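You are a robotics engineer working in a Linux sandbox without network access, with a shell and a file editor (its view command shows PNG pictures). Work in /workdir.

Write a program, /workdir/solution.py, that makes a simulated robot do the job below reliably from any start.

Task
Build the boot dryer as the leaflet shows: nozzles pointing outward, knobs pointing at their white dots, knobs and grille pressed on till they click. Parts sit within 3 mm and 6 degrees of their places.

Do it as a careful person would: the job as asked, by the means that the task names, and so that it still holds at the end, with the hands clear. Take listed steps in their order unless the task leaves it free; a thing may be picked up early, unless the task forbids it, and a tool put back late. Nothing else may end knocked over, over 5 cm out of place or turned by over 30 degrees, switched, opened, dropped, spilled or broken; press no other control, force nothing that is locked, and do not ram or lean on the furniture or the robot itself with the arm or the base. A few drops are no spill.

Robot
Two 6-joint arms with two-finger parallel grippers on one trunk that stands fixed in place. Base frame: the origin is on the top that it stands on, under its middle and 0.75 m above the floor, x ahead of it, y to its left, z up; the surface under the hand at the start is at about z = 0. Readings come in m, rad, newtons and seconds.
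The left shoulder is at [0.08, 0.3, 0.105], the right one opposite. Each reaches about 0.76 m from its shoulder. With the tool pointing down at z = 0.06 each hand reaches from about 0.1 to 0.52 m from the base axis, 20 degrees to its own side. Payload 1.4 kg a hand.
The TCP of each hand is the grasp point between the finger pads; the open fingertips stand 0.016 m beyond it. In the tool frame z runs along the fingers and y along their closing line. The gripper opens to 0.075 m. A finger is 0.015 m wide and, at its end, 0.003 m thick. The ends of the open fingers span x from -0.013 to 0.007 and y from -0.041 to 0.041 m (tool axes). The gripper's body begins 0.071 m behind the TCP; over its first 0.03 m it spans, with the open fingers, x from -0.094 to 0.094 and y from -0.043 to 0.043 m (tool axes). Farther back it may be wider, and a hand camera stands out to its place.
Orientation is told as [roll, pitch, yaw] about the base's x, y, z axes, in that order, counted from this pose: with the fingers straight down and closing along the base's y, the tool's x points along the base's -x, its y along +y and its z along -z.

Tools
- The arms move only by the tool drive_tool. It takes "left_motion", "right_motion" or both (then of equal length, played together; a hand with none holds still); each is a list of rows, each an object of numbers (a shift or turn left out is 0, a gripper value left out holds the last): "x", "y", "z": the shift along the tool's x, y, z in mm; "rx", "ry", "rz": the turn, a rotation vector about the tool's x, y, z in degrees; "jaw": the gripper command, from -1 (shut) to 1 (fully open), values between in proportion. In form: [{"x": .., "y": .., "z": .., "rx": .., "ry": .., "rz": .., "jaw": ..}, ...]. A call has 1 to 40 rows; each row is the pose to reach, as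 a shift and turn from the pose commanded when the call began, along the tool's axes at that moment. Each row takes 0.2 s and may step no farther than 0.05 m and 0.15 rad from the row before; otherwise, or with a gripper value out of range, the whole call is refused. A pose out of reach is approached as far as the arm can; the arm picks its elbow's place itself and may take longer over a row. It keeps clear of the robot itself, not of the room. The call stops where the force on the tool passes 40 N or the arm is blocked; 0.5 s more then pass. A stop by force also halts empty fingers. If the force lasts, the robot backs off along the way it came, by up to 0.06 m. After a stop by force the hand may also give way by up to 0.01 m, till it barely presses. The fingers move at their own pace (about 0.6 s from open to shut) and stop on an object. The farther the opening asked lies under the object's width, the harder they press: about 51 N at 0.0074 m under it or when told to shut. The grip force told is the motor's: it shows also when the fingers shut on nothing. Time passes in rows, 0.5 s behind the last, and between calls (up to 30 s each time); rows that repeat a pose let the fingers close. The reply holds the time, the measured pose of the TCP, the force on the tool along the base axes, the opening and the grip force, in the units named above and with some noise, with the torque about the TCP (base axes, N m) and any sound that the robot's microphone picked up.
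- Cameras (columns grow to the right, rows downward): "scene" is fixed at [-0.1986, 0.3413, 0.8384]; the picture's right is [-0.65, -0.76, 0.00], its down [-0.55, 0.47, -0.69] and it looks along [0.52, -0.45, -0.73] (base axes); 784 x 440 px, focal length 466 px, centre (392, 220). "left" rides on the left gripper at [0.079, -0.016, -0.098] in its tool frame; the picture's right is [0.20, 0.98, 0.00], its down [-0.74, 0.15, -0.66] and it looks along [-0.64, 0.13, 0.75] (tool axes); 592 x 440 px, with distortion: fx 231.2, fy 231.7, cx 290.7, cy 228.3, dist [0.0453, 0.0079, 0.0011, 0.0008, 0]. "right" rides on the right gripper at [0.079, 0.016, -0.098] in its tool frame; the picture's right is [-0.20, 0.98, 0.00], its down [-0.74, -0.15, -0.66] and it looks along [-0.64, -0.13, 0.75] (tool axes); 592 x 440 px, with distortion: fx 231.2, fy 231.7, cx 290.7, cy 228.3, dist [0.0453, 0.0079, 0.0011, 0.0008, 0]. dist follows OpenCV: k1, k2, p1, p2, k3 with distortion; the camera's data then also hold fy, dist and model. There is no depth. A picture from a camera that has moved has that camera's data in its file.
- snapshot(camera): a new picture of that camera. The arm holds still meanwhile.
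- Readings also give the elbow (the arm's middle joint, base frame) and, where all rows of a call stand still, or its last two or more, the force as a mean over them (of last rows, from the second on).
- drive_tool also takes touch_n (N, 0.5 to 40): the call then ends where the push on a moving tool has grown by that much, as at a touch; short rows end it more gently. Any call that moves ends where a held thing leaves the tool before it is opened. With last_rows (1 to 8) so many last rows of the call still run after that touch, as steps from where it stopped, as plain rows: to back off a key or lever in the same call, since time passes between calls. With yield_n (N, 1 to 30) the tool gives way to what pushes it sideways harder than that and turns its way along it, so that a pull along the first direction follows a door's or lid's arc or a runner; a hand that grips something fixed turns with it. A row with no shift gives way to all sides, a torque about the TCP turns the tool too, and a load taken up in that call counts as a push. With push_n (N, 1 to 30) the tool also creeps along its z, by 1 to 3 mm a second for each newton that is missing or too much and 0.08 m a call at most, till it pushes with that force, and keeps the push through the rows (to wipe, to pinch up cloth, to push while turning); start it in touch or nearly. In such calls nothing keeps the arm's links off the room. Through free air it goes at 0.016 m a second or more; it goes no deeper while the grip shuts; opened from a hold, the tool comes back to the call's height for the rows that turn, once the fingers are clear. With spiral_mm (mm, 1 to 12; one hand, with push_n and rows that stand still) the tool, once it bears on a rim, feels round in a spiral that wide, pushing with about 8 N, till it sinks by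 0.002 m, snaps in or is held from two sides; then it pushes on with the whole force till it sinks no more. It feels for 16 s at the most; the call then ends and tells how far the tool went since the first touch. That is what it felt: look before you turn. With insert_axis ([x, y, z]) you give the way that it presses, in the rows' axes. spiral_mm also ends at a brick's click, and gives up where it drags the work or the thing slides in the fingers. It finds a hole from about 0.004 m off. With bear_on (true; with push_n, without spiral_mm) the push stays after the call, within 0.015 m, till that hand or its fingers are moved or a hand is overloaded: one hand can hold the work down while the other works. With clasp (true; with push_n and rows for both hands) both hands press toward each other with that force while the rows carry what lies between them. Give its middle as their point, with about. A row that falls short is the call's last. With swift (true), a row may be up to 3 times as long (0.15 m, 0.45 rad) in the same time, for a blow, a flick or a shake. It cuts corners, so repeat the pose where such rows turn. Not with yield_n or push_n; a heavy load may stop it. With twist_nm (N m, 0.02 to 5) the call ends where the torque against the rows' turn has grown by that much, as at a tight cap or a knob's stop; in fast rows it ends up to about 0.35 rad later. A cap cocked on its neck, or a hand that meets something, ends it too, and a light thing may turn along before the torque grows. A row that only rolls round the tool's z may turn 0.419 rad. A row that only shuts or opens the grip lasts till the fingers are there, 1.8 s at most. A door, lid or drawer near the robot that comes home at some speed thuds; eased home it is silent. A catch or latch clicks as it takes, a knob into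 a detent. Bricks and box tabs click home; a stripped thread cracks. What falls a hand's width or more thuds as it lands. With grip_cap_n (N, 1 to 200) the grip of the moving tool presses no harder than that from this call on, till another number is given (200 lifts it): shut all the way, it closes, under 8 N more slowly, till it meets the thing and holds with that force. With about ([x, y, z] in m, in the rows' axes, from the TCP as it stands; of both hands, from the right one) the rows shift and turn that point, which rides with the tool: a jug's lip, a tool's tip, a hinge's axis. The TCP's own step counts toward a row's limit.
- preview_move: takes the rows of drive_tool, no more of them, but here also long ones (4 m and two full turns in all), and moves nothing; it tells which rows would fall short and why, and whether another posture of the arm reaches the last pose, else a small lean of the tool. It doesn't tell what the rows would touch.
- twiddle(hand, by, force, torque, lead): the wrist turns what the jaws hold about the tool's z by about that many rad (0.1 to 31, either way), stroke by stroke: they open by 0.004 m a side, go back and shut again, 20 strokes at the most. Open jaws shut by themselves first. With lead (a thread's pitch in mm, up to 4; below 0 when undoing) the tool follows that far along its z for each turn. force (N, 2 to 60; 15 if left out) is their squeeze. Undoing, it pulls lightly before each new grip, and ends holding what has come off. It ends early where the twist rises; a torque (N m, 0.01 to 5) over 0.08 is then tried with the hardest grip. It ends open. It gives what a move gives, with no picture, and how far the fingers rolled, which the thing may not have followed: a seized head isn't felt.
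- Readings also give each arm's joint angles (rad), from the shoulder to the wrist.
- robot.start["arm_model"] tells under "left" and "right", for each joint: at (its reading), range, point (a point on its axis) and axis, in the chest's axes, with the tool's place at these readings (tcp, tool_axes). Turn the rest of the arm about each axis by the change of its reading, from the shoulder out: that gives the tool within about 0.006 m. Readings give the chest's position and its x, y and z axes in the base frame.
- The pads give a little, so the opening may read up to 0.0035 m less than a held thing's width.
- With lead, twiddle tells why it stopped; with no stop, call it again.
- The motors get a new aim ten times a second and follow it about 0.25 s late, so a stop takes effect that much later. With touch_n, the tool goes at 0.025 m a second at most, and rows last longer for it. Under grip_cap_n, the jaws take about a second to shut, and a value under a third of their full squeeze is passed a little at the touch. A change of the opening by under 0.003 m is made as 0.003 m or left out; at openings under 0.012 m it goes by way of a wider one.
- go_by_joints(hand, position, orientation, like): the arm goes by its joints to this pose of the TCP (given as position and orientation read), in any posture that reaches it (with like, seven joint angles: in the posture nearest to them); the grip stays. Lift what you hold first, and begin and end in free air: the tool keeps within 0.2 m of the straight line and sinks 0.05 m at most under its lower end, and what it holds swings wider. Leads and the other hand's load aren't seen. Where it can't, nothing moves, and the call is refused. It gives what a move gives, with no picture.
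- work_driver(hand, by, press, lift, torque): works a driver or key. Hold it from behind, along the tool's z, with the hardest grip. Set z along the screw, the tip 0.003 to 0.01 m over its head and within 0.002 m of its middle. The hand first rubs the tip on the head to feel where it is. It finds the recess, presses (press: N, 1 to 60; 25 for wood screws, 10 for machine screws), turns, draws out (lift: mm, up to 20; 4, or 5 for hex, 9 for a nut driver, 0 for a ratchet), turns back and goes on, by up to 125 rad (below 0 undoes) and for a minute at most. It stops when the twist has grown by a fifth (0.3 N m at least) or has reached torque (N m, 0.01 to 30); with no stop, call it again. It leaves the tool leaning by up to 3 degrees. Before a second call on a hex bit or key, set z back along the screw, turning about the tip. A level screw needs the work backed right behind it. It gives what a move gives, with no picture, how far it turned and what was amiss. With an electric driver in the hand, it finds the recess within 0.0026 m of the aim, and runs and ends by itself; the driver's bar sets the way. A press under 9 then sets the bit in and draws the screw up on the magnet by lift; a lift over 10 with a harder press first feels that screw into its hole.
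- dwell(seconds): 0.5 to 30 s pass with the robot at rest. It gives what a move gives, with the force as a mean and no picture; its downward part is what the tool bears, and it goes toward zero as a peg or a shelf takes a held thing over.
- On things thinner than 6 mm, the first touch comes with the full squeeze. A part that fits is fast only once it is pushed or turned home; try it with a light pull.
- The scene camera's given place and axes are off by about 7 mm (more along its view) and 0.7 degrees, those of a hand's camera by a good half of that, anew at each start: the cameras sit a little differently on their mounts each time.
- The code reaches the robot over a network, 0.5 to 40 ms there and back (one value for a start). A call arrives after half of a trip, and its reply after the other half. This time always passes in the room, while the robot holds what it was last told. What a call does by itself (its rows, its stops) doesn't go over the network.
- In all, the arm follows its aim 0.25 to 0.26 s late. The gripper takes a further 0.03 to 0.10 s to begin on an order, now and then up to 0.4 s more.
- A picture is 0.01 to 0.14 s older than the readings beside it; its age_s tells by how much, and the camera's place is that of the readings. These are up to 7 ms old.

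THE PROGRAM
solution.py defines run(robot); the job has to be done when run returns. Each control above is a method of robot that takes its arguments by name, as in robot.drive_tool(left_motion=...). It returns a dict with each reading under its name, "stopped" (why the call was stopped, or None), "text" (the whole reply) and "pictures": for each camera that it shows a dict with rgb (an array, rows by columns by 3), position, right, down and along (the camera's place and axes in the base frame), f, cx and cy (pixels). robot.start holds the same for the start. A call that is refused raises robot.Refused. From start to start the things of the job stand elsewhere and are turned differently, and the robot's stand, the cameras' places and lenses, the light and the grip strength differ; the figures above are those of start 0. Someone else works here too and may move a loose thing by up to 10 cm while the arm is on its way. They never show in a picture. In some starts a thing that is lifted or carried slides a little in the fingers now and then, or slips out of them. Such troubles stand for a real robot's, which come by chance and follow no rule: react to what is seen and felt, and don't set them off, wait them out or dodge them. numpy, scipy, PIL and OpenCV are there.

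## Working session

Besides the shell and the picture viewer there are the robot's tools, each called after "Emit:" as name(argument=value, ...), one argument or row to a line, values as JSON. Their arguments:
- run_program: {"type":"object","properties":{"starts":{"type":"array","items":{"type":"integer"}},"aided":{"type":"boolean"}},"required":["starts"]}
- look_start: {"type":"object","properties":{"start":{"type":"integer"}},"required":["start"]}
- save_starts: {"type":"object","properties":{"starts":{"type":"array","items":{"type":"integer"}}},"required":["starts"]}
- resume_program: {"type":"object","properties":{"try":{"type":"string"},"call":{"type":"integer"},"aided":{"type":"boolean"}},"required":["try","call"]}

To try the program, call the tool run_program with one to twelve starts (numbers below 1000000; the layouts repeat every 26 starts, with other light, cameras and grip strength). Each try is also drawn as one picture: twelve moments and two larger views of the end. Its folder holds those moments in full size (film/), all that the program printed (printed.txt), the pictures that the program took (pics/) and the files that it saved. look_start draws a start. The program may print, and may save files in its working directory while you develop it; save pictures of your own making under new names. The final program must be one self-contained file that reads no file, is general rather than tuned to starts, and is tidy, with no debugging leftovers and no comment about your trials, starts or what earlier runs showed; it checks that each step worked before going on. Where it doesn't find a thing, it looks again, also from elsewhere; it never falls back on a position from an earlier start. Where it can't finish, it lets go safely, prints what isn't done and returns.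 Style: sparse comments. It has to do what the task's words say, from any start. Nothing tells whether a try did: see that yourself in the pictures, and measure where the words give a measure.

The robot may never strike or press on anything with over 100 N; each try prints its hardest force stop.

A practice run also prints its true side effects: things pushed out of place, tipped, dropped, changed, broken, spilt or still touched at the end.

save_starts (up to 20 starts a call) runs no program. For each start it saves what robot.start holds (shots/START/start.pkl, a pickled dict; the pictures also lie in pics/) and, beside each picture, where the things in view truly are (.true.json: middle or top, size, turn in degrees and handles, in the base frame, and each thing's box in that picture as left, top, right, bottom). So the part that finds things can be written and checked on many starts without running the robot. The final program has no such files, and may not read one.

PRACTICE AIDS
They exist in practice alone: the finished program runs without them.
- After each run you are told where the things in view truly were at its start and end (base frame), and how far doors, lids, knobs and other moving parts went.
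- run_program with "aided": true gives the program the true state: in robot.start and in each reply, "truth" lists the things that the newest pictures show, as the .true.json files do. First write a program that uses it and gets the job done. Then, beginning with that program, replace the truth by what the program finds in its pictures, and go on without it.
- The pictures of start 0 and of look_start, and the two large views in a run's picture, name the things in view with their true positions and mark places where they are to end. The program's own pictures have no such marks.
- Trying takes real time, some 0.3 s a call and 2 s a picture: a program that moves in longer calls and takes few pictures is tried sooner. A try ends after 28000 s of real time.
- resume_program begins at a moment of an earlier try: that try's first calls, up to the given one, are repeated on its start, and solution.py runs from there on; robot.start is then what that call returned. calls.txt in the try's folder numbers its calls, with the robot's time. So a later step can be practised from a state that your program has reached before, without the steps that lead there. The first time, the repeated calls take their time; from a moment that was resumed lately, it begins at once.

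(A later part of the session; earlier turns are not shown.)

View /workdir/v/a.png

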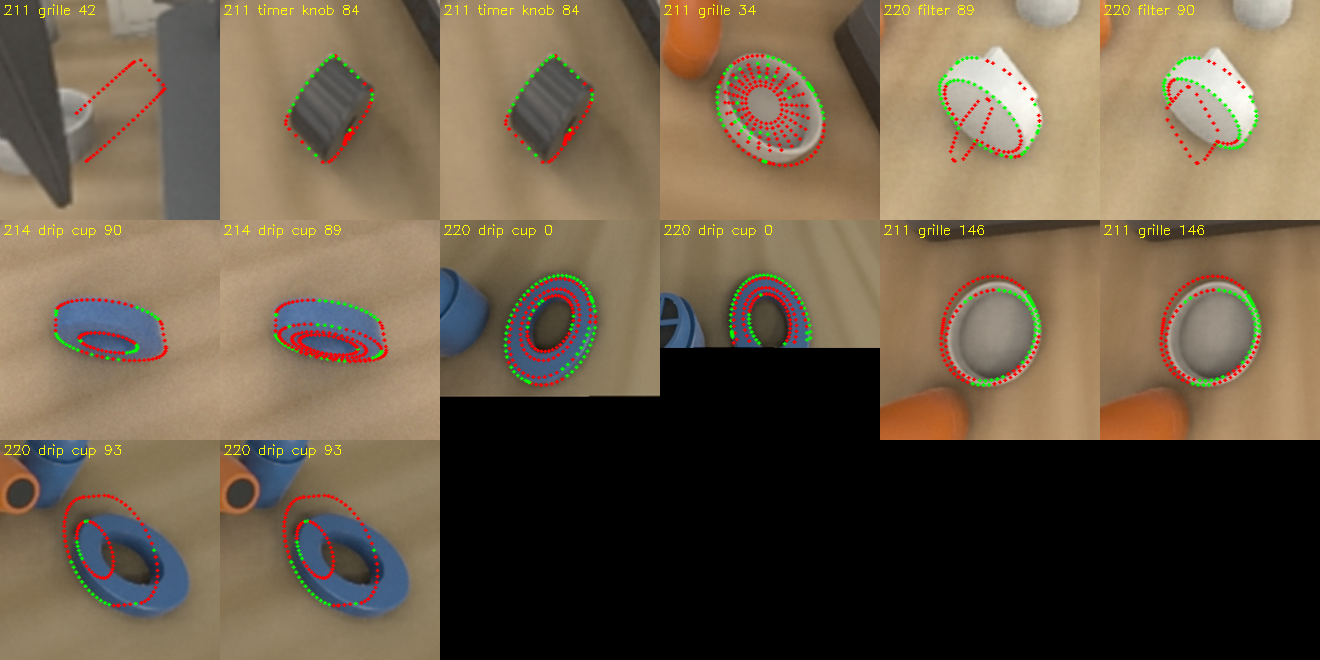

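```bash
cd /workdir; cat dev/config.json; wc -l src/*.py; cat src/60_parts.py
```

```text
{}
   194 src/00_head.py
   304 src/10_shapes.py
   245 src/20_vision.py
   119 src/30_calibration.py
   178 src/40_arm.py
   132 src/50_space.py
   189 src/60_parts.py
   287 src/65_scene.py
   144 src/70_finding.py
   359 src/80_survey.py
   336 src/90_builder.py
  2487 total


# ---------------------------------------------------------------- the parts and the leaflet's steps

AZIMUTHS, TILTS = np.meshgrid(np.arange(36) * 10 * DEG, np.arange(-29, 31) * 6 * DEG, indexing='ij')


class Hold:
    """The grips, by azimuth and tilt, that pinch a part across a width at a height, at an offset from its axis (mm).

    Flat faces take the azimuth `facing` or its opposite, within a tolerance (degrees). A shallow hold uses
    the very tips of the fingers. A rough hold only serves to move the part about on the table. With a cant
    the fingers lean across their closing line and rock the part over as they shut.
    """

    def __init__(self, shape, width, height, facing=0, tolerance=90, at=(0, 0), cant=0, shallow=False, rough=False):
        self.width, self.point, self.rough = width * MM, np.array([*at, height]) * MM, rough
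        self.liking = 0.2 - abs(cant) / 200 if rough else 1
        top = shape.corners[:, 2].max()
        self.opening = min(OPEN, self.width + (0.017 if cant else 0.026))
        self.narrow = min(OPEN, self.width + (0.017 if cant else 0.011))
        self.parting = OPEN if top > 0.06 else min(OPEN, self.width + 0.014)
        self.pad = (0.012 if shallow else 0.008) * Z
        self.grips = pointing(np.tile(self.point, AZIMUTHS.shape + (1,)), AZIMUTHS, TILTS) @ shift(-self.pad)
        balls = hand_balls('left', self.width)
        room = distance(shape.blocks, apply(self.grips, balls[:, :3])) - balls[:, 3]
        self.allowed = (room > np.where(balls[:, 2] < -0.07, 0.013, -0.002)).all(-1)
        self.depth = top - self.point[2] + 0.012
        askew = np.abs(wrap(AZIMUTHS - facing * DEG, np.pi))
        self.allowed &= askew < (tolerance + 1) * DEG
        self.cost = 0.008 * np.abs(TILTS - 12 * DEG) + (0.02 * askew if tolerance < 90 else 0)
        if shape.sweeps:
            bulge = self.bulge(shape)
            self.allowed &= rough | (bulge < 0.0003)
            self.cost = self.cost + np.minimum(2 * bulge, 0.04)
        self.rock = shift(self.point) @ turn(0, cant * DEG) @ shift(-self.point)
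        self.grips = self.rock @ self.grips

    def above_table(self, pose):
        """Which grips keep the hand off the table with the part at this pose."""
        tools = pose @ self.grips
        return (lowest(tools, hand_balls('left', self.width)) > 0.001) & (tools[..., 2, 2] < -0.4)

    def bulge(self, shape):
        """For each grip, by how much a spout would stand in a finger's way above the pinch."""
        centres, _, radii, _ = (column[shape.sweeps[0][:, 2] > self.point[2]] for column in shape.sweeps)
        centres, balls = apply(inv(self.grips), centres), finger_balls(0)[::2]
        aside = (norm(centres[..., None, ::2] - balls[:, :3:2]) - balls[:, 3] - 0.002).min(-1).clip(0)
        proud = np.abs(centres[..., 1]) + np.sqrt((radii ** 2 - aside ** 2).clip(0)) - self.width / 2
        return np.where(aside < radii, proud + 0.03 * centres[..., 2].clip(None, 0), 0).max(-1, initial=0)


def lying(shape, down):
    """The pose of a shape on the table, its middle over the origin, with this direction pointing down."""
    T = from_twist(np.r_[0, 0, 0, Rotation.align_vectors([-Z], [down])[0].as_rotvec()])
    x, y, _ = apply(T, shape.middle[None])[0]
    return shift([-x, -y, -apply(T, shape.corners)[:, 2].min()]) @ T


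class Kind:
    """A sort of part; turns tells how many of its yaws, in steps of ten degrees, look alike.

    Each of its sides is a direction that points down when it has fallen over. Its flips are the heights (mm)
    about which it can be turned end for end and keep much of its outline.
    """

    def __init__(self, name, shape, colour, turns, holds, sides=(X,), flips=(), clicks=False, swivels=False):
        self.name, self.shape, self.colour, self.turns, self.flips = name, shape, colour, turns, flips
        shape.colour = colour
        self.holds, self.clicks, self.swivels = [Hold(shape, **hold) for hold in holds], clicks, swivels
        self.rests = [np.eye(4)] + [lying(shape, side) for side in sides]
        self.inside, around = shape.probes(0.72), shape.probes(1, 0.016)
        self.around = around[distance(shape.blocks, around) > 0.012]

    def rest(self, pose):
        """The rest, on its foot or a side, that is nearest to a pose."""
        return max((rest for rest in self.rests if lean(rest) < 2), key=lambda rest: rest[2, :3] @ pose[2, :3])

    def release(self, rest, ease):
        """How far off a rest the part may be let go, with an ease from 0 to 2: aslant if it is round, and high."""
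        tipping = np.arctan2(self.holds[0].width / 2, self.flips[0] * MM) if self.flips and ease else 0
        T = turn(1, min(0.6 * abs(lean(rest) - tipping), 0.4) * (tipping > 0)) @ rest
        return inv(rest) @ raised(T, 0.005 * ease - apply(T, self.shape.corners)[:, 2].min())

    def yaws(self, rest):
        """The headings at which the part looks different in a rest."""
        turns = self.turns if abs(rest[2, 2]) > 0.9 else 1
        return np.arange(0, 359 / turns, 15) * DEG

    def like(self, old, new):
        """A new pose, with the old one's turn about the part's axis where that doesn't show."""
        return new @ turn(2, -heading(inv(old) @ new)) if self.turns == 36 else new

    def spun(self, pose):
        """An upright pose turned in steps through all the part's different looks."""
        return pose @ turn(2, self.yaws(pose)) if lean(pose) < 0.3 else pose[None]


def nozzle(name, colour, spine, mouth):
    holds = [dict(width=37.5, height=25), dict(width=37.5, height=14, shallow=True),
             dict(width=37.5, height=22, shallow=True, rough=True), dict(width=37, height=38, tolerance=40, rough=True)]
    return Kind(name, nozzle_shape(spine, mouth), colour, 1, holds, [(0.17, 1, 0), (0.17, -1, 0)], swivels=True)


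CEDAR = Kind('cedar block', cedar_shape(), 'brown', 2,
             [dict(width=40, height=38, facing=90, tolerance=20), dict(width=14, height=37, tolerance=0, shallow=True),
              *(dict(width=14, height=38, tolerance=0, cant=cant, shallow=True, rough=True)
                for cant in (16, -16, 28, -28)),
              *(dict(width=40, height=height, facing=90, tolerance=0, at=(0, -3), shallow=True, rough=True)
                for height in (8, 22, 37))], [Y, X])
FILTER = Kind('filter', filter_shape(), 'green', 2,
              [dict(width=6, height=19.9, tolerance=0, shallow=True), dict(width=47.6, height=8, shallow=True)],
              [X, (0, 0.6, 0.8)])
GRILLE = Kind('grille', grille_shape(), 'white', 36, [dict(width=59.6, height=12, shallow=True)],
              flips=[10.8], clicks=True)
HEAT_KNOB = Kind('heat knob', knob_shape(14.5, 13.4, 12.8), 'red', 1, [dict(width=28.8, height=10, shallow=True)],
                 flips=[9.2], clicks=True)
TIMER_KNOB = Kind('timer knob', knob_shape(16.9, 16.1, 15.3), 'black', 1, [dict(width=34, height=10, shallow=True)],
                  flips=[9.2], clicks=True)
CUP = Kind('drip cup', cup_shape(), 'blue', 36,
           [dict(width=60, height=8, shallow=True), dict(width=60, height=4, shallow=True, rough=True)], flips=[7])
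TUBE = Kind('air tube', tube_shape(94.7, 19.1, 18.2), 'white', 36, [dict(width=38, height=50)], flips=[37.4, 47.4])
EXTENSION = Kind('extension', tube_shape(72, 18.8, 18.7), 'blue', 36, [dict(width=38, height=32)], flips=[26, 36])
BOOT = nozzle('boot nozzle', 'black', [(3.37, 51), (11.1, 63.5), (40.05, 86.05)], 0)
SHOE = nozzle('shoe nozzle', 'orange', [(3.53, 45.2), (9.3, 53.4), (34.4, 69.7)], 8.8)


@dataclass(eq=False)
class Part:
    """One of the parts; a cramped one stands so near the robot that the robot is asked about each grip."""
    kind: Kind
    pose: np.ndarray
    place: 'Place' = None
    cramped: bool = False

    @property
    def blocks(self):
        """The blocks that bound it; a loose part's are given the wider a berth the higher they are."""
        berth = 0 if self.place else 0.06
        return [(T, half + berth * T[2, 3], corner + berth * T[2, 3])
                for T, half, corner in self.kind.shape.blocks_at(self.pose)]

    def lookalikes(self, pose):
        """Other poses that fill much the same room: turned about the upright axis or, if loose, end for end."""
        flipped = [pose @ shift(2 * height * MM * Z) @ turn(0, np.pi) for height in self.kind.flips if not self.place]
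        return np.concatenate([self.kind.spun(way) for way in [pose] + flipped])[1:]


@dataclass(eq=False)
class Place:
    """Where a part belongs in the dryer's frame, and the height of its foot as it starts to go on."""
    kind: Kind
    x: float
    y: float
    seat: float
    entry: float
    yaw: float = 0.0
    below: 'Place' = None
    part: Part = None
    tries: int = 0
    setbacks: int = 0
    sound: bool = False
    done: bool = False

    @property
    def depth(self):
        return (self.entry - self.seat) * MM

    def pose(self):
        return standing(self.x * MM, self.y * MM, self.yaw, self.seat * MM)


def leaflet_steps():
    left = np.pi / 2
    cups = [Place(CUP, x, y, DECK, SPIGOT_TOP) for x, y in SPIGOTS]
    tubes = [Place(TUBE, cup.x, cup.y, DECK + 14, SPIGOT_TOP, below=cup) for cup in cups]

    def on(kind, below, shoulder):
        seat = below.seat + shoulder
        return Place(kind, below.x, below.y, seat, seat + 20, np.sign(below.y) * left, below)

    extensions = [on(EXTENSION, tube, 75) for tube in tubes[:2]]
    well = Place(FILTER, WELL_X, 0, 38, 56, left)
    return [[Place(CEDAR, SLOT_X, 0, 28.5, DECK, left), well],
            [Place(GRILLE, WELL_X, 0, DECK, 58, below=well)],
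            [Place(HEAT_KNOB, HEAT_X, 0, DECK, 57, left), Place(TIMER_KNOB, TIMER_X, 0, DECK, 57, left)],
            cups, tubes, extensions,
            [on(BOOT, extension, 52) for extension in extensions],
            [on(SHOE, tube, 75) for tube in tubes[2:]]]
```

```bash
cd /workdir; cat src/70_finding.py
```

```text
# ---------------------------------------------------------------- finding things

CELL = 0.005
FLOOR = grid(np.arange(-0.1, 0.9, CELL), np.arange(-1, 0.9, CELL), [0.0])[:, :, 0]


def worth(colour):
    """What each label tells about a point being inside a thing of this colour."""
    table = np.zeros(len(LABEL), np.float32)
    table[[LABEL['wood'], LABEL[colour]]] = -2, 1
    return table


def table_bounds(views):
    """The lowest and the highest corner of the table top."""
    wood = np.any([view.lookup(view.labels, FLOOR, LABEL['unseen']) == LABEL['wood'] for view in views], 0)
    cells = FLOOR[cv2.morphologyEx(wood.astype(np.uint8), cv2.MORPH_OPEN, np.ones((7, 7))) > 0]
    if len(cells) < 2000:
        raise Failed('the table is not in sight')
    low, high = np.percentile(cells, [0.1, 99.9], 0)
    return np.array([low, np.maximum(high, SHOULDER['left'][:3, 3] * Y + 0.05 * Y)])


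def likeliest(views, colour, points, places, bias=0):
    """Of many places (x, y, yaw) of a big thing, the one where its points show its colour best."""
    poses = shift(places * [1, 1, 0]) @ turn(2, places[:, 2])
    points = apply(poses, points)
    score = sum(worth(colour)[view.lookup(view.labels, points, LABEL['unseen'])].mean(1) for view in views)
    return poses[np.argmax(score / len(views) + bias)]


def dryer_by_colour(view, guess, doubt):
    steps = np.linspace(-1, 1, 31) * min(3 * doubt, 0.25)
    places = grid(steps, steps, np.arange(-5, 6) * min(7 * DEG, doubt)).reshape(-1, 3)
    deck = grid(np.linspace(-110, 110, 6), np.linspace(-125, 125, 6), [DECK]).reshape(-1, 3) * MM
    bias = -0.03 * (norm(places[:, :2]) / doubt) ** 2
    return likeliest([view], 'black', deck, places + [*guess[:2, 3], heading(guess)], bias)


def find_leaflet(views, dryer):
    """The leaflet stands at the front of the bright patch behind the dryer where no wood shows."""
    x, y = dryer[:2, 3]
    places = grid(x + np.arange(0.1, 0.36, 0.008), y + np.arange(-0.25, 0.25, 0.01), np.arange(-2, 3) * 4 * DEG)
    places = places.reshape(-1, 3)
    face = apply(LEAFLET.blocks[0][0], grid([-1], np.linspace(-0.97, 0.97, 11), [-0.97, -0.8, -0.5]).reshape(-1, 3)
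                 * LEAFLET.blocks[0][1])
    pose = likeliest(views, 'white', face, places, -2 * places[:, 0])
    sights = [(view, inv(view.pose), [(DRYER, inv(view.pose) @ dryer)]) for view in views]
    return fit(LEAFLET, pose, spread_of([0.015, 0.015, 0.001], 0.003, 0.05), sights, (14, 10, 6, 4, 3))


class Evidence:
    """For each colour, how well the pictures agree that a point over the table is in an unknown thing."""

    LEVEL = 0.01

    def __init__(self, views, bounds, known):
        """known lists the shape, the pose and the colours of things that are accounted for."""
        self.low = bounds[0] + [0, 0, self.LEVEL / 2]
        axes = [np.arange(a, b, CELL) for a, b in zip(*bounds[:, :2])] + [np.arange(self.low[2], 0.1, self.LEVEL)]
        self.points = grid(*axes)
        self.votes = np.zeros((len(LABEL),) + self.points.shape[:3], np.float32)
        for view in views:
            labels = view.labels.copy()
            for shape, pose, colours in known:
                outline = np.zeros_like(labels)
                view.paint(outline, shape, inv(view.pose) @ pose, 1)
                outline = cv2.dilate(outline, np.ones((5, 5), np.uint8)) > 0
                labels[outline & np.isin(labels, [LABEL[colour] for colour in colours])] = LABEL['unseen']
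            weight = 1 / (0.5 + (norm(self.points[:, :, :1] - view.pose[:3, 3]) / 0.35) ** 2)
            seen = view.lookup(labels, self.points, LABEL['unseen'])
            for label, votes in enumerate(self.votes[:-1]):
                votes += weight * (seen == label)

    def peaks(self, kind, rest, count, allowed):
        """The best few poses for a part in a rest on the allowed cells: its colour within it and free air round it."""
        total = self.votes.sum(0) + 0.3
        coloured = np.tensordot(worth(kind.colour), self.votes, 1) / total
        empty = np.minimum((4 * self.votes[LABEL['wood']] + 0.3) / total - 1, 0)
        nx, ny, nz = total.shape
        poses = turn(2, kind.yaws(rest)) @ rest
        scores = np.zeros((len(poses), nx, ny), np.float32)
        for volume, probes in ((coloured, kind.inside), (empty, kind.around)):
            volume = np.pad(volume, ((24, 24), (24, 24), (0, 0)), 'edge')
            for score, pose in zip(scores, poses):
                cells = np.rint(apply(pose, probes) / [CELL, CELL, self.LEVEL] + [24, 24, -0.5]).astype(int)
                cells = cells[(cells[:, 2] >= 0) & (cells[:, 2] < nz)]
                for i, j, k in cells:
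                    score += volume[i:i + nx, j:j + ny, k] / len(cells)
        floor, found = self.points[:, :, 0], []
        best = np.where(allowed, scores.max(0), -3)
        for _ in range(count):
            i, j = np.unravel_index(best.argmax(), best.shape)
            found.append((best[i, j], shift(floor[i, j] * [1, 1, 0]) @ poses[scores[:, i, j].argmax()]))
            best[norm(floor - floor[i, j]) < 0.035] = -3
        return found


def shown_share(view, shape, T, blockers):
    """The share of a shape's edges that nothing hides and that lie in the picture."""
    eye = inv(T)[:3, 3]
    points, _, _, shown = shape.edges(eye)
    return len(visible_edges(view, shape, T, blockers)[0]) / (1 + (~shape.hides(eye, points[shown])).sum())


def confirm(shape, poses, views, others):
    """The best of some poses, fitted to the pictures that show it largest, and the share of edges that match."""
    middle, sights = apply(poses[0], shape.middle[None]), []
    for view in sorted(views, key=lambda view: norm(middle[0] - view.pose[:3, 3]) / view.focal[0]):
        if len(sights) < 4 and view.lookup(view.free, middle, 0)[0]:
            blockers = [(other, inv(view.pose) @ there) for other, there in others]
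            if shown_share(view, shape, inv(view.pose) @ poses[0], blockers) > 0.35:
                sights.append((view, inv(view.pose), blockers))
    if not sights:
        return poses[0], 0
    if lean(poses[0]) > 0.3:
        poses = [poses[0], *leanings(shape, poses[0], sights)]
    fits = max(([fit(shape, pose, on_table(pose, 0.004, 0.15), [sight], (6, 4, 3, 2)) for sight in sights]
                for pose in poses), key=lambda fits: sum(found.score for found in fits))
    twist = np.average([to_twist(inv(fits[0].pose) @ found.pose) for found in fits], 0,
                       [found.hits * found.share ** 2 + 1e-6 for found in fits])
    return fits[0].pose @ from_twist(twist), np.mean(sorted(found.share for found in fits)[-2:])


def leanings(shape, pose, sights):
    """Ways in which a part may lie, flat or propped up, as the pictures suggest."""
    middle, rng = shift(apply(pose, shape.middle[None])[0]), np.random.default_rng(0)
    ground = apply(pose, shape.corners)[:, 2].min()
    for way, (view, back, blockers) in itertools.product([0 * X, *circle(4)], sights[:2]):
        start = middle @ from_twist(np.r_[0, 0, 0, 0.45 * way]) @ inv(middle) @ pose
        start = raised(start, ground - apply(start, shape.corners)[:, 2].min())
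        found = view.pose @ search_fit(shape, view, back @ start, on_table(start, 0.005, 0.2), rng, blockers).pose
        ray = (middle - view.pose)[:3, 3]
        found = shift(ray / ray[2] * (ground - apply(found, shape.corners)[:, 2].min())) @ found
        yield fit(shape, found, on_table(found, 0.005, 0.2), sights).pose


def on_table(pose, position, yaw):
    """The spread of a thing that may have slid and turned; unless it stands on the table, it may lean too."""
    height, tilt = (0.0012, 0.003) if lean(pose) < 0.05 and pose[2, 3] < 0.01 else (0.5 * position, yaw)
    A = adjoint(inv(pose) @ shift(apply(pose, 0.03 * Z[None])[0]))
    return A @ spread_of([position, position, height], tilt, yaw) @ A.T
```

```bash
cd /workdir; cat src/80_survey.py
```

```text
# ---------------------------------------------------------------- looking round

SEATED = spread_of([0.0012, 0.0012, 0.002], 0.005, 0.08)
DECK_CORNERS = np.array([(108, 123, DECK), (-108, 123, DECK), (-108, -123, DECK), (108, -123, DECK)]) * MM


class Surveyor(Planner):
    """Moves the arms through free space and keeps the picture of the room up to date."""

    def __init__(self, robot):
        calibration = Calibration()
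        super().__init__(calibration, {hand: Arm(robot, hand, calibration) for hand in SHOULDER})
        self.robot = robot
        self.views, self.latest, self.mirages, self.lost_at = [], {}, [], None

    def go(self, arm, goal, gap=None, part=None, held=None):
        """Takes the hand through free air to a posture."""
        for _ in range(2):
            for via in self.space(arm.hand, max(arm.gap, gap or 0), part, held).route(arm.q, goal):
                stopped = arm.follow([via])
                if part:
                    self.feel(arm, part)
                if stopped or np.ptp(in_range(arm.hand, [arm.q, via], 0.08), axis=0).max() > 0.04:
                    arm.adrift = True
                    break
            else:
                if gap and abs(gap - arm.gap) > 0.002:
                    arm.jaws(gap)
                return
        raise Failed('the arm was held up')

    def feel(self, arm, part):
        """Makes sure that a part is still between the fingers."""
        if arm.gap < 0.002:
            self.lose(part, arm.tool[:3, 3])
            raise Failed(f'the {part.kind.name} slipped out of the fingers')

    def lose(self, part, near):
        self.parts.remove(part)
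        self.lost_at = near * [1, 1, 0]
        if part.place:
            part.place.part, part.place.sound, part.place.done = None, False, False

    def park(self, arm):
        if np.abs(arm.q - PARKED).max() > 0.05:
            self.go(arm, PARKED)

    def make_way(self, arm):
        for other in self.arms.values():
            if other is not arm:
                self.park(other)

    def look(self, camera):
        arm = self.arms.get(camera)
        if arm and trail(arm.q):
            arm.take(self.robot.dwell(seconds=2.5))
        view = View(camera, self.robot.snapshot(camera=camera)['pictures'][camera])
        if arm:
            T = inv(self.calibration.mount(camera))
            view.q, view.way = arm.q, arm.way
            view.paint(view.free, PALM, T, 0)
            for side, finger in FINGERS.items():
                view.paint(view.free, finger, T @ shift(side * arm.gap / 2 * Y), 0)
            view.free = cv2.erode(view.free, np.ones((7, 7) if camera in self.latest else (25, 25), np.uint8))
        view.pose = self.calibration.camera(view)[0]
        for other in self.arms.values():
            if other.hand != camera:
                view.blot(*self.bulk(other.hand, other.q))
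        self.latest[camera] = view
        return view

    def in_the_way(self, view, *without):
        things = [(part.kind.shape, part.pose) for part in self.parts if part not in without]
        if view.camera in self.arms:
            things += [(FOOT_PLATE, self.calibration.root(view.camera)),
                       (UPPER_ARM, self.calibration.frames(view.camera, view.q)[1])]
        return [(shape, inv(view.pose) @ pose) for shape, pose in things]

    def sight(self, view, blockers=()):
        """Fits the dryer to a picture and learns from it; tells whether it was there."""
        calibration = self.calibration
        T, J, jitter = calibration.expect(view, calibration.dryer, True)
        spread = J @ calibration.cov @ J.T + jitter
        doubt = np.sqrt(spread.diagonal()[:3].max())
        guesses = [(T, spread)]
        if doubt > (0.03 if view.camera == 'scene' else 0.012):
            dark = inv(view.pose) @ dryer_by_colour(view, calibration.dryer, doubt)
            guesses = [(dark, spread_of([0.01, 0.01, 0.015], 0.04, 0.06))] + guesses * int(doubt < 0.04)
        best = max((search_fit(DRYER, view, *guess, self.rng, blockers) for guess in guesses), key=lambda f: f.score)
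        if best.share < 0.45 and best.count >= 100:
            wider = search_fit(DRYER, view, T, spread + spread_of(0.012, 0.035, 0.035), self.rng, blockers)
            best = wider if wider.share > max(0.45, best.share + 0.1) else best
        if best.share < 0.38 or best.count < 100:
            return False
        before = calibration.dryer
        calibration.add(view, best.pose, best.information)
        view.pose = calibration.camera(view)[0]
        for part in self.parts:
            if part.place:
                part.pose = calibration.dryer @ inv(before) @ part.pose
        return True

    def measure(self, view, part, spread, any_way=False, least=0.3):
        """A part's pose as a picture shows it, or None."""
        shape, back = part.kind.shape, inv(view.pose)
        blockers = self.in_the_way(view, part) + [(DRYER, back @ self.calibration.dryer)]
        found = search_fit(shape, view, back @ part.pose, spread, self.rng, blockers)
        others = [fit(shape, back @ pose, 4 * spread, [(view, np.eye(4), blockers)])
                  for pose in (part.lookalikes(view.pose @ found.pose) if any_way else ())]
        found = max([found] + others, key=lambda other: other.score - 0.05 * found.count * (other is not found))
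        seen = Part(part.kind, part.kind.like(part.pose, view.pose @ found.pose))
        return seen.pose if found.share > least and found.count > 12 and self.colour_share(view, seen) < 0.4 else None

    @staticmethod
    def colour_share(view, part, colour='wood'):
        return np.mean(view.lookup(view.labels, apply(part.pose, part.kind.inside), LABEL['unseen']) == LABEL[colour])

    def hidden(self, view, part):
        return shown_share(view, part.kind.shape, inv(view.pose) @ part.pose, self.in_the_way(view, part)) < 0.5

    def review(self, view, target):
        """Brings the loose parts round a target up to date, and notes any that have gone."""
        for part in [part for part in self.parts if not part.place and part is not target]:
            if norm((part.pose - view.pose)[:3, 3]) < 0.45 and not self.hidden(view, part):
                if self.colour_share(view, part) > 0.9:
                    self.lose(part, part.pose[:3, 3])
                elif norm((part.pose - target.pose)[:3, 3]) < 0.13:
                    pose = self.measure(view, part, on_table(part.pose, 0.003, 0.03))
                    part.pose = part.pose if pose is None else pose

    def watch(self):
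        """Checks by the scene camera whether bare table now shows where a loose part or the dryer stood."""
        views = self.latest['scene'], self.look('scene')
        for part in [part for part in self.parts if not part.place]:
            if self.colour_share(views[0], part) < 0.6 and self.colour_share(views[1], part) > 0.9:
                self.lose(part, part.pose[:3, 3])
        rim = apply(self.calibration.dryer, between(DECK_CORNERS, np.roll(DECK_CORNERS, 1, 0), 12).reshape(-1, 3))
        before, now = (np.sum(view.lookup(view.labels, rim, LABEL['unseen']) == LABEL['wood']) for view in views)
        if now > before + 5:
            self.calibration.loosen(0.05)
            if not self.sight(views[1]):
                for arm in self.arms.values():
                    self.park(arm)
                self.sight(self.look('scene'))

    def views_of(self, part):
        """Takes pictures of a seated part from the sides that tell the most about its pose."""
        shape, options, n = part.kind.shape, [], 1500
        middle = apply(part.pose, shape.middle[None])[0]
        for hand, arm in self.arms.items():
            view = copy.copy(self.latest[hand])
            yaws, tilts = self.rng.uniform(-2, 2, n), self.rng.uniform(0, 80 * DEG, n)
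            aside = self.rng.uniform([-0.12, -0.06, 0.04], [0.0, 0.06, 0.14], (n, 3))
            places = (pointing(middle, yaws, tilts) @ shift(-aside))[:, :3, 3]
            for q in self.lookouts(arm, places, yaws, tilts)[:40]:
                view.pose, view.q = self.calibration.tool(hand, q) @ MOUNT[hand], q
                T = inv(view.pose) @ part.pose
                points, normals, _ = visible_edges(view, shape, T, self.in_the_way(view, part))
                rows = (np.c_[normals, np.cross(points, normals)] * view.focal[0] / points[:, 2:]) @ adjoint(T)
                doubt = np.linalg.inv(rows.T @ rows + np.linalg.inv(4 * SEATED)).diagonal()
                parked = np.abs(arm.q - PARKED).max() < 0.05
                options.append(((doubt[5] * (part.kind.turns < 36) + 400 * doubt[2]) * (1 + parked), arm, q, view.pose))
        while options:
            _, arm, q, pose = min(options, key=lambda option: option[0])
            options = [option for option in options if norm((option[3] - pose)[:3, 3]) > 0.06]
            with suppress(Failed):
                self.make_way(arm)
                self.go(arm, q, OPEN)
                yield self.look(arm.hand)

    def lookouts(self, arm, places, yaws, tilts):
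        """The postures with good room among those that point the fingers like this."""
        q = arm.joints(pointing(places, yaws, tilts))
        q = q[joint_room(arm.hand, q) > 0.06]
        return q[self.space(arm.hand, OPEN).clearance(q) > 0.024]

    def calibrate(self, arm, count=8):
        """Looks at the dryer from the postures that teach the most about the arm."""
        calibration, n = self.calibration, 2500
        self.make_way(arm)
        seen = 0
        for attempt in range(2 * count):
            centre = calibration.dryer[:3, 3]
            places = centre + self.rng.uniform([-0.2, -0.25, 0.135], [0.06, 0.25, 0.26], (n, 3))
            toward = centre + 0.08 * X - places
            yaws = np.arctan2(toward[:, 1], toward[:, 0]) + self.rng.uniform(-0.6, 0.6, n)
            q = self.lookouts(arm, places, yaws, self.rng.uniform(0, 40 * DEG, n))
            x, y, depth = (inv(calibration.tool(arm.hand, q) @ MOUNT[arm.hand]) @ [*centre[:2], 0.05, 1]).T[:3]
            good = (np.abs(x / depth) < 0.5) & (np.abs(y / depth + 0.275) < 0.275)
            if not good.any():
                break
            gain = (depth - 2 * np.abs(x) + self.rng.normal(0, 0.03 * attempt, len(x)))[good]
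            if seen:
                gain = [calibration.doubt(arm.hand, posture) for posture in q[good][:120]]
            self.go(arm, q[good][np.argmax(gain)], OPEN)
            arm.take(self.robot.dwell(seconds=0.5))
            view = self.look(arm.hand)
            if self.sight(view):
                self.views.append(view)
                self.guard_leaflet()
                seen += 1
                if seen == count:
                    return
        if seen < count - 3:
            raise Failed('the dryer is not in sight')

    def guard_leaflet(self):
        """Until the leaflet is found, keeps clear of wherever it might stand."""
        if self.leaflet is None:
            behind = standing(self.calibration.dryer[0, 3] + 0.15, 0) @ turn(1, 20 * DEG)
            T, half, corner = slab([0, -0.6, 0], [0.3, 0.6, 0.31])
            self.room['leaflet'] = [(behind @ T, half, corner)]

    def fence(self, views):
        """Walls rise behind and to the right of the table; other things stand beyond its left edge."""
        self.bounds = (_, right, _), (back, left, _) = table_bounds(views)
        self.room['walls'] = [slab([-1, -2, 0], [2, right, 1]), slab([back, -2, 0], [2, 2, 1]),
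                              slab([0.1, left + 0.03, 0], [2, 2, 0.27])]

    def prepare(self):
        first = self.look('scene')
        self.fence([first])
        self.room['unknown'] = [slab([-1, -1, 0], [1, 1, 0.1])]
        self.guard_leaflet()
        for arm in self.arms.values():
            arm.follow([arm.q - [0, 0.25, 0, 0, 0, 0]])
        for arm in self.arms.values():
            self.park(arm)
        for hand in ('right', 'left'):
            self.calibrate(self.arms[hand])
        self.park(self.arms['left'])
        scene = self.look('scene')
        if self.sight(scene) or self.sight(first):
            self.views.append(scene)
        for view in [first] + self.views:
            view.pose = self.calibration.camera(view)[0]
        self.fence([first, scene])
        found = find_leaflet(self.views, self.calibration.dryer)
        if found.share > 0.15:
            self.leaflet = found.pose
            self.room['leaflet'] = LEAFLET.blocks_at(found.pose)

    def coverage(self, view, pose, cells):
        """How well a camera at this pose would show each cell."""
        view = copy.copy(view)
        view.pose, eye = pose, pose[:3, 3]
        away = norm(cells - eye)
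        shown = view.lookup(view.free, cells, 0) * np.clip(1.7 - away / 0.35, 0.3 * (eye[2] > 0.5), 1) * eye[2] / away
        for shape, T in [(DRYER, self.calibration.dryer)] + [(LEAFLET, self.leaflet)] * (self.leaflet is not None):
            back = inv(T)
            shown[shown > 0] *= ~shape.hides(apply(back, eye[None])[0], apply(back, cells[shown > 0]))
        return shown

    def look_round(self, count, near=None, doubtful=()):
        """Adds the pictures that show most of what the others don't: near a point, or of doubtful cells."""
        cells = FLOOR[::4, ::4].reshape(-1, 3)
        inside = ((cells > self.bounds[0]) & (cells < self.bounds[1]))[:, :2].all(1)
        cells = cells[inside & (distance(STAND, cells) > 0.02)]
        if near is None:
            need = np.clip(0.7 + 8 * cells[:, 0], 0.1, 1)
        else:
            need = 0.01 + np.exp(-(norm(cells - near) / 0.15) ** 2)
        for view in self.views:
            need *= 1 - 0.7 * self.coverage(view, view.pose, cells + 0.008 * Z)
        if len(doubtful):
            cells, need = np.r_[cells, doubtful[::12]], np.r_[need, np.full(len(doubtful[::12]), need.max() / 2)]
        cells = cells + 0.008 * Z
        options, n = [], 1200
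        for hand, arm in self.arms.items():
            swing = self.rng.uniform(-2.3, 2.3, n)
            places = SHOULDER[hand][:3, 3] + self.rng.uniform(0.15, 0.5, (n, 1)) * turn(2, swing)[:, :3, 0]
            places[:, 2] = self.rng.uniform(0.14, 0.26, n)
            yaws, tilts = swing + self.rng.uniform(-1.5, 1.5, n), self.rng.uniform(-0.3, 0.4, n)
            for q in self.lookouts(arm, places, yaws, tilts)[:120]:
                pose = self.calibration.tool(hand, q) @ self.calibration.mount(hand)
                options.append((hand, q, self.coverage(self.latest[hand], pose, cells)))
        chosen = []
        for _ in range(min(count, len(options))):
            chosen.append(options.pop(np.argmax([shown @ need for _, _, shown in options])))
            need *= 1 - 0.7 * chosen[-1][2]
        for hand, q, _ in sorted(chosen, key=lambda option: (option[0], option[1][0])):
            try:
                self.make_way(self.arms[hand])
                self.go(self.arms[hand], q, OPEN)
            except Failed:
                continue
            self.views.append(self.look(hand))

    def missing(self):
        kinds = [place.kind for step in self.steps for place in step]
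        for part in self.parts:
            kinds.remove(part.kind)
        return kinds

    def detect(self, fallen=False):
        """Adds the missing parts that the pictures show; gives the cells that they leave in doubt."""
        dryer = self.calibration.dryer
        known = [(DRYER, dryer, ['black'])] + [(part.kind.shape, part.pose, [part.kind.colour]) for part in self.parts]
        blocks = DRYER.blocks_at(dryer) + self.room['walls'] + [(T, half + 0.016, corner) for T, half, corner in STAND]
        if self.leaflet is not None:
            known.append((LEAFLET, self.leaflet, ['white', 'black']))
            T, half, corner = slab([0, -0.2, 0], [0.4, 0.2, 1])
            blocks.append((self.leaflet @ T, half, corner))
        evidence, others = Evidence(self.views, self.bounds, known), [thing[:2] for thing in known]
        floor = evidence.points[:, :, 0] * [1, 1, 0]
        levels = {0: distance(blocks, floor) > 0.012, DECK * MM: distance(DRYER.blocks_at(dryer), floor + 0.02 * Z) < 0}
        missing, offers = self.missing(), []
        for kind in dict.fromkeys(missing):
            for level, rest in itertools.islice(itertools.product(levels, kind.rests), None if fallen else 1):
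                for score, pose in evidence.peaks(kind, raised(rest, level), missing.count(kind) + 2, levels[level]):
                    if score > 0.05:
                        pose, share = confirm(kind.shape, [pose], self.views, others)
                        offers.append((score + 2 * share - 0.3 * self.refuted(kind, pose), Part(kind, pose)))
        for place in self.open_places() if fallen else ():
            if place.kind in missing and not place.part and (not place.below or place.below.part):
                seat = dryer @ place.pose()
                poses = np.r_[place.kind.spun(seat), place.kind.spun(raised(seat, 0.8 * place.depth))]
                pose, share = confirm(place.kind.shape, poses, self.views, others)
                offers.append((3.5 * share * (share > 0.5), Part(place.kind, pose, place)))
        for score, part in sorted(offers, key=lambda offer: -offer[0]):
            taken = [block for other in self.parts if not (part.place and other.place) for block in other.blocks]
            apart = distance(taken, apply(part.pose, part.kind.inside)).min() > 0
            if score > 0.9 and apart and part.kind in self.missing():
                if part.kind.turns < 36 and lean(part.pose) < 0.3:
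                    part.pose = confirm(part.kind.shape, part.kind.spun(part.pose), self.views, others)[0]
                elif part.kind.flips and lean(part.pose) > 0.3:
                    part.pose = part.pose @ turn(2, np.arctan2(-part.pose[2, 1], -part.pose[2, 0]))
                self.parts.append(part)
                if part.place:
                    part.place.part = part
        blocks += [block for part in self.parts for block in part.blocks]
        return floor[(evidence.votes[LABEL['wood'], :, :, 0] < 0.1) & (distance(blocks, floor) > 0.015)]

    def refuted(self, kind, pose):
        """How often a close look has failed to show such a part like this."""
        return sum(other.kind is kind and norm(to_twist(inv(other.pose) @ pose) / np.repeat([0.02, 0.5], 3)) < 1
                   for other in self.mirages)

    def search(self):
        """Looks until all parts are found, keeping the hands above any that aren't."""
        near, self.lost_at = self.lost_at, None
        self.room['unknown'] = [slab([-1, -1, 0], [1, 1, 0.1])]
        try:
            self.look_round(*((10,) if near is None else (3, near)))
            for part in [part for part in self.parts if near is not None and norm(part.pose[:3, 3] - near) < 0.3]:
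                others = [(other.kind.shape, other.pose) for other in self.parts if other is not part]
                others.append((DRYER, self.calibration.dryer))
                if not part.place and 0 < confirm(part.kind.shape, [part.pose], self.views, others)[1] < 0.25:
                    self.parts.remove(part)
            for attempt in range(5):
                doubtful = self.detect(near is not None or attempt > 2)
                if not self.missing() or attempt == 4:
                    break
                self.look_round(3, near if attempt < 1 else None, doubtful)
        finally:
            self.views = []
            del self.room['unknown']
```

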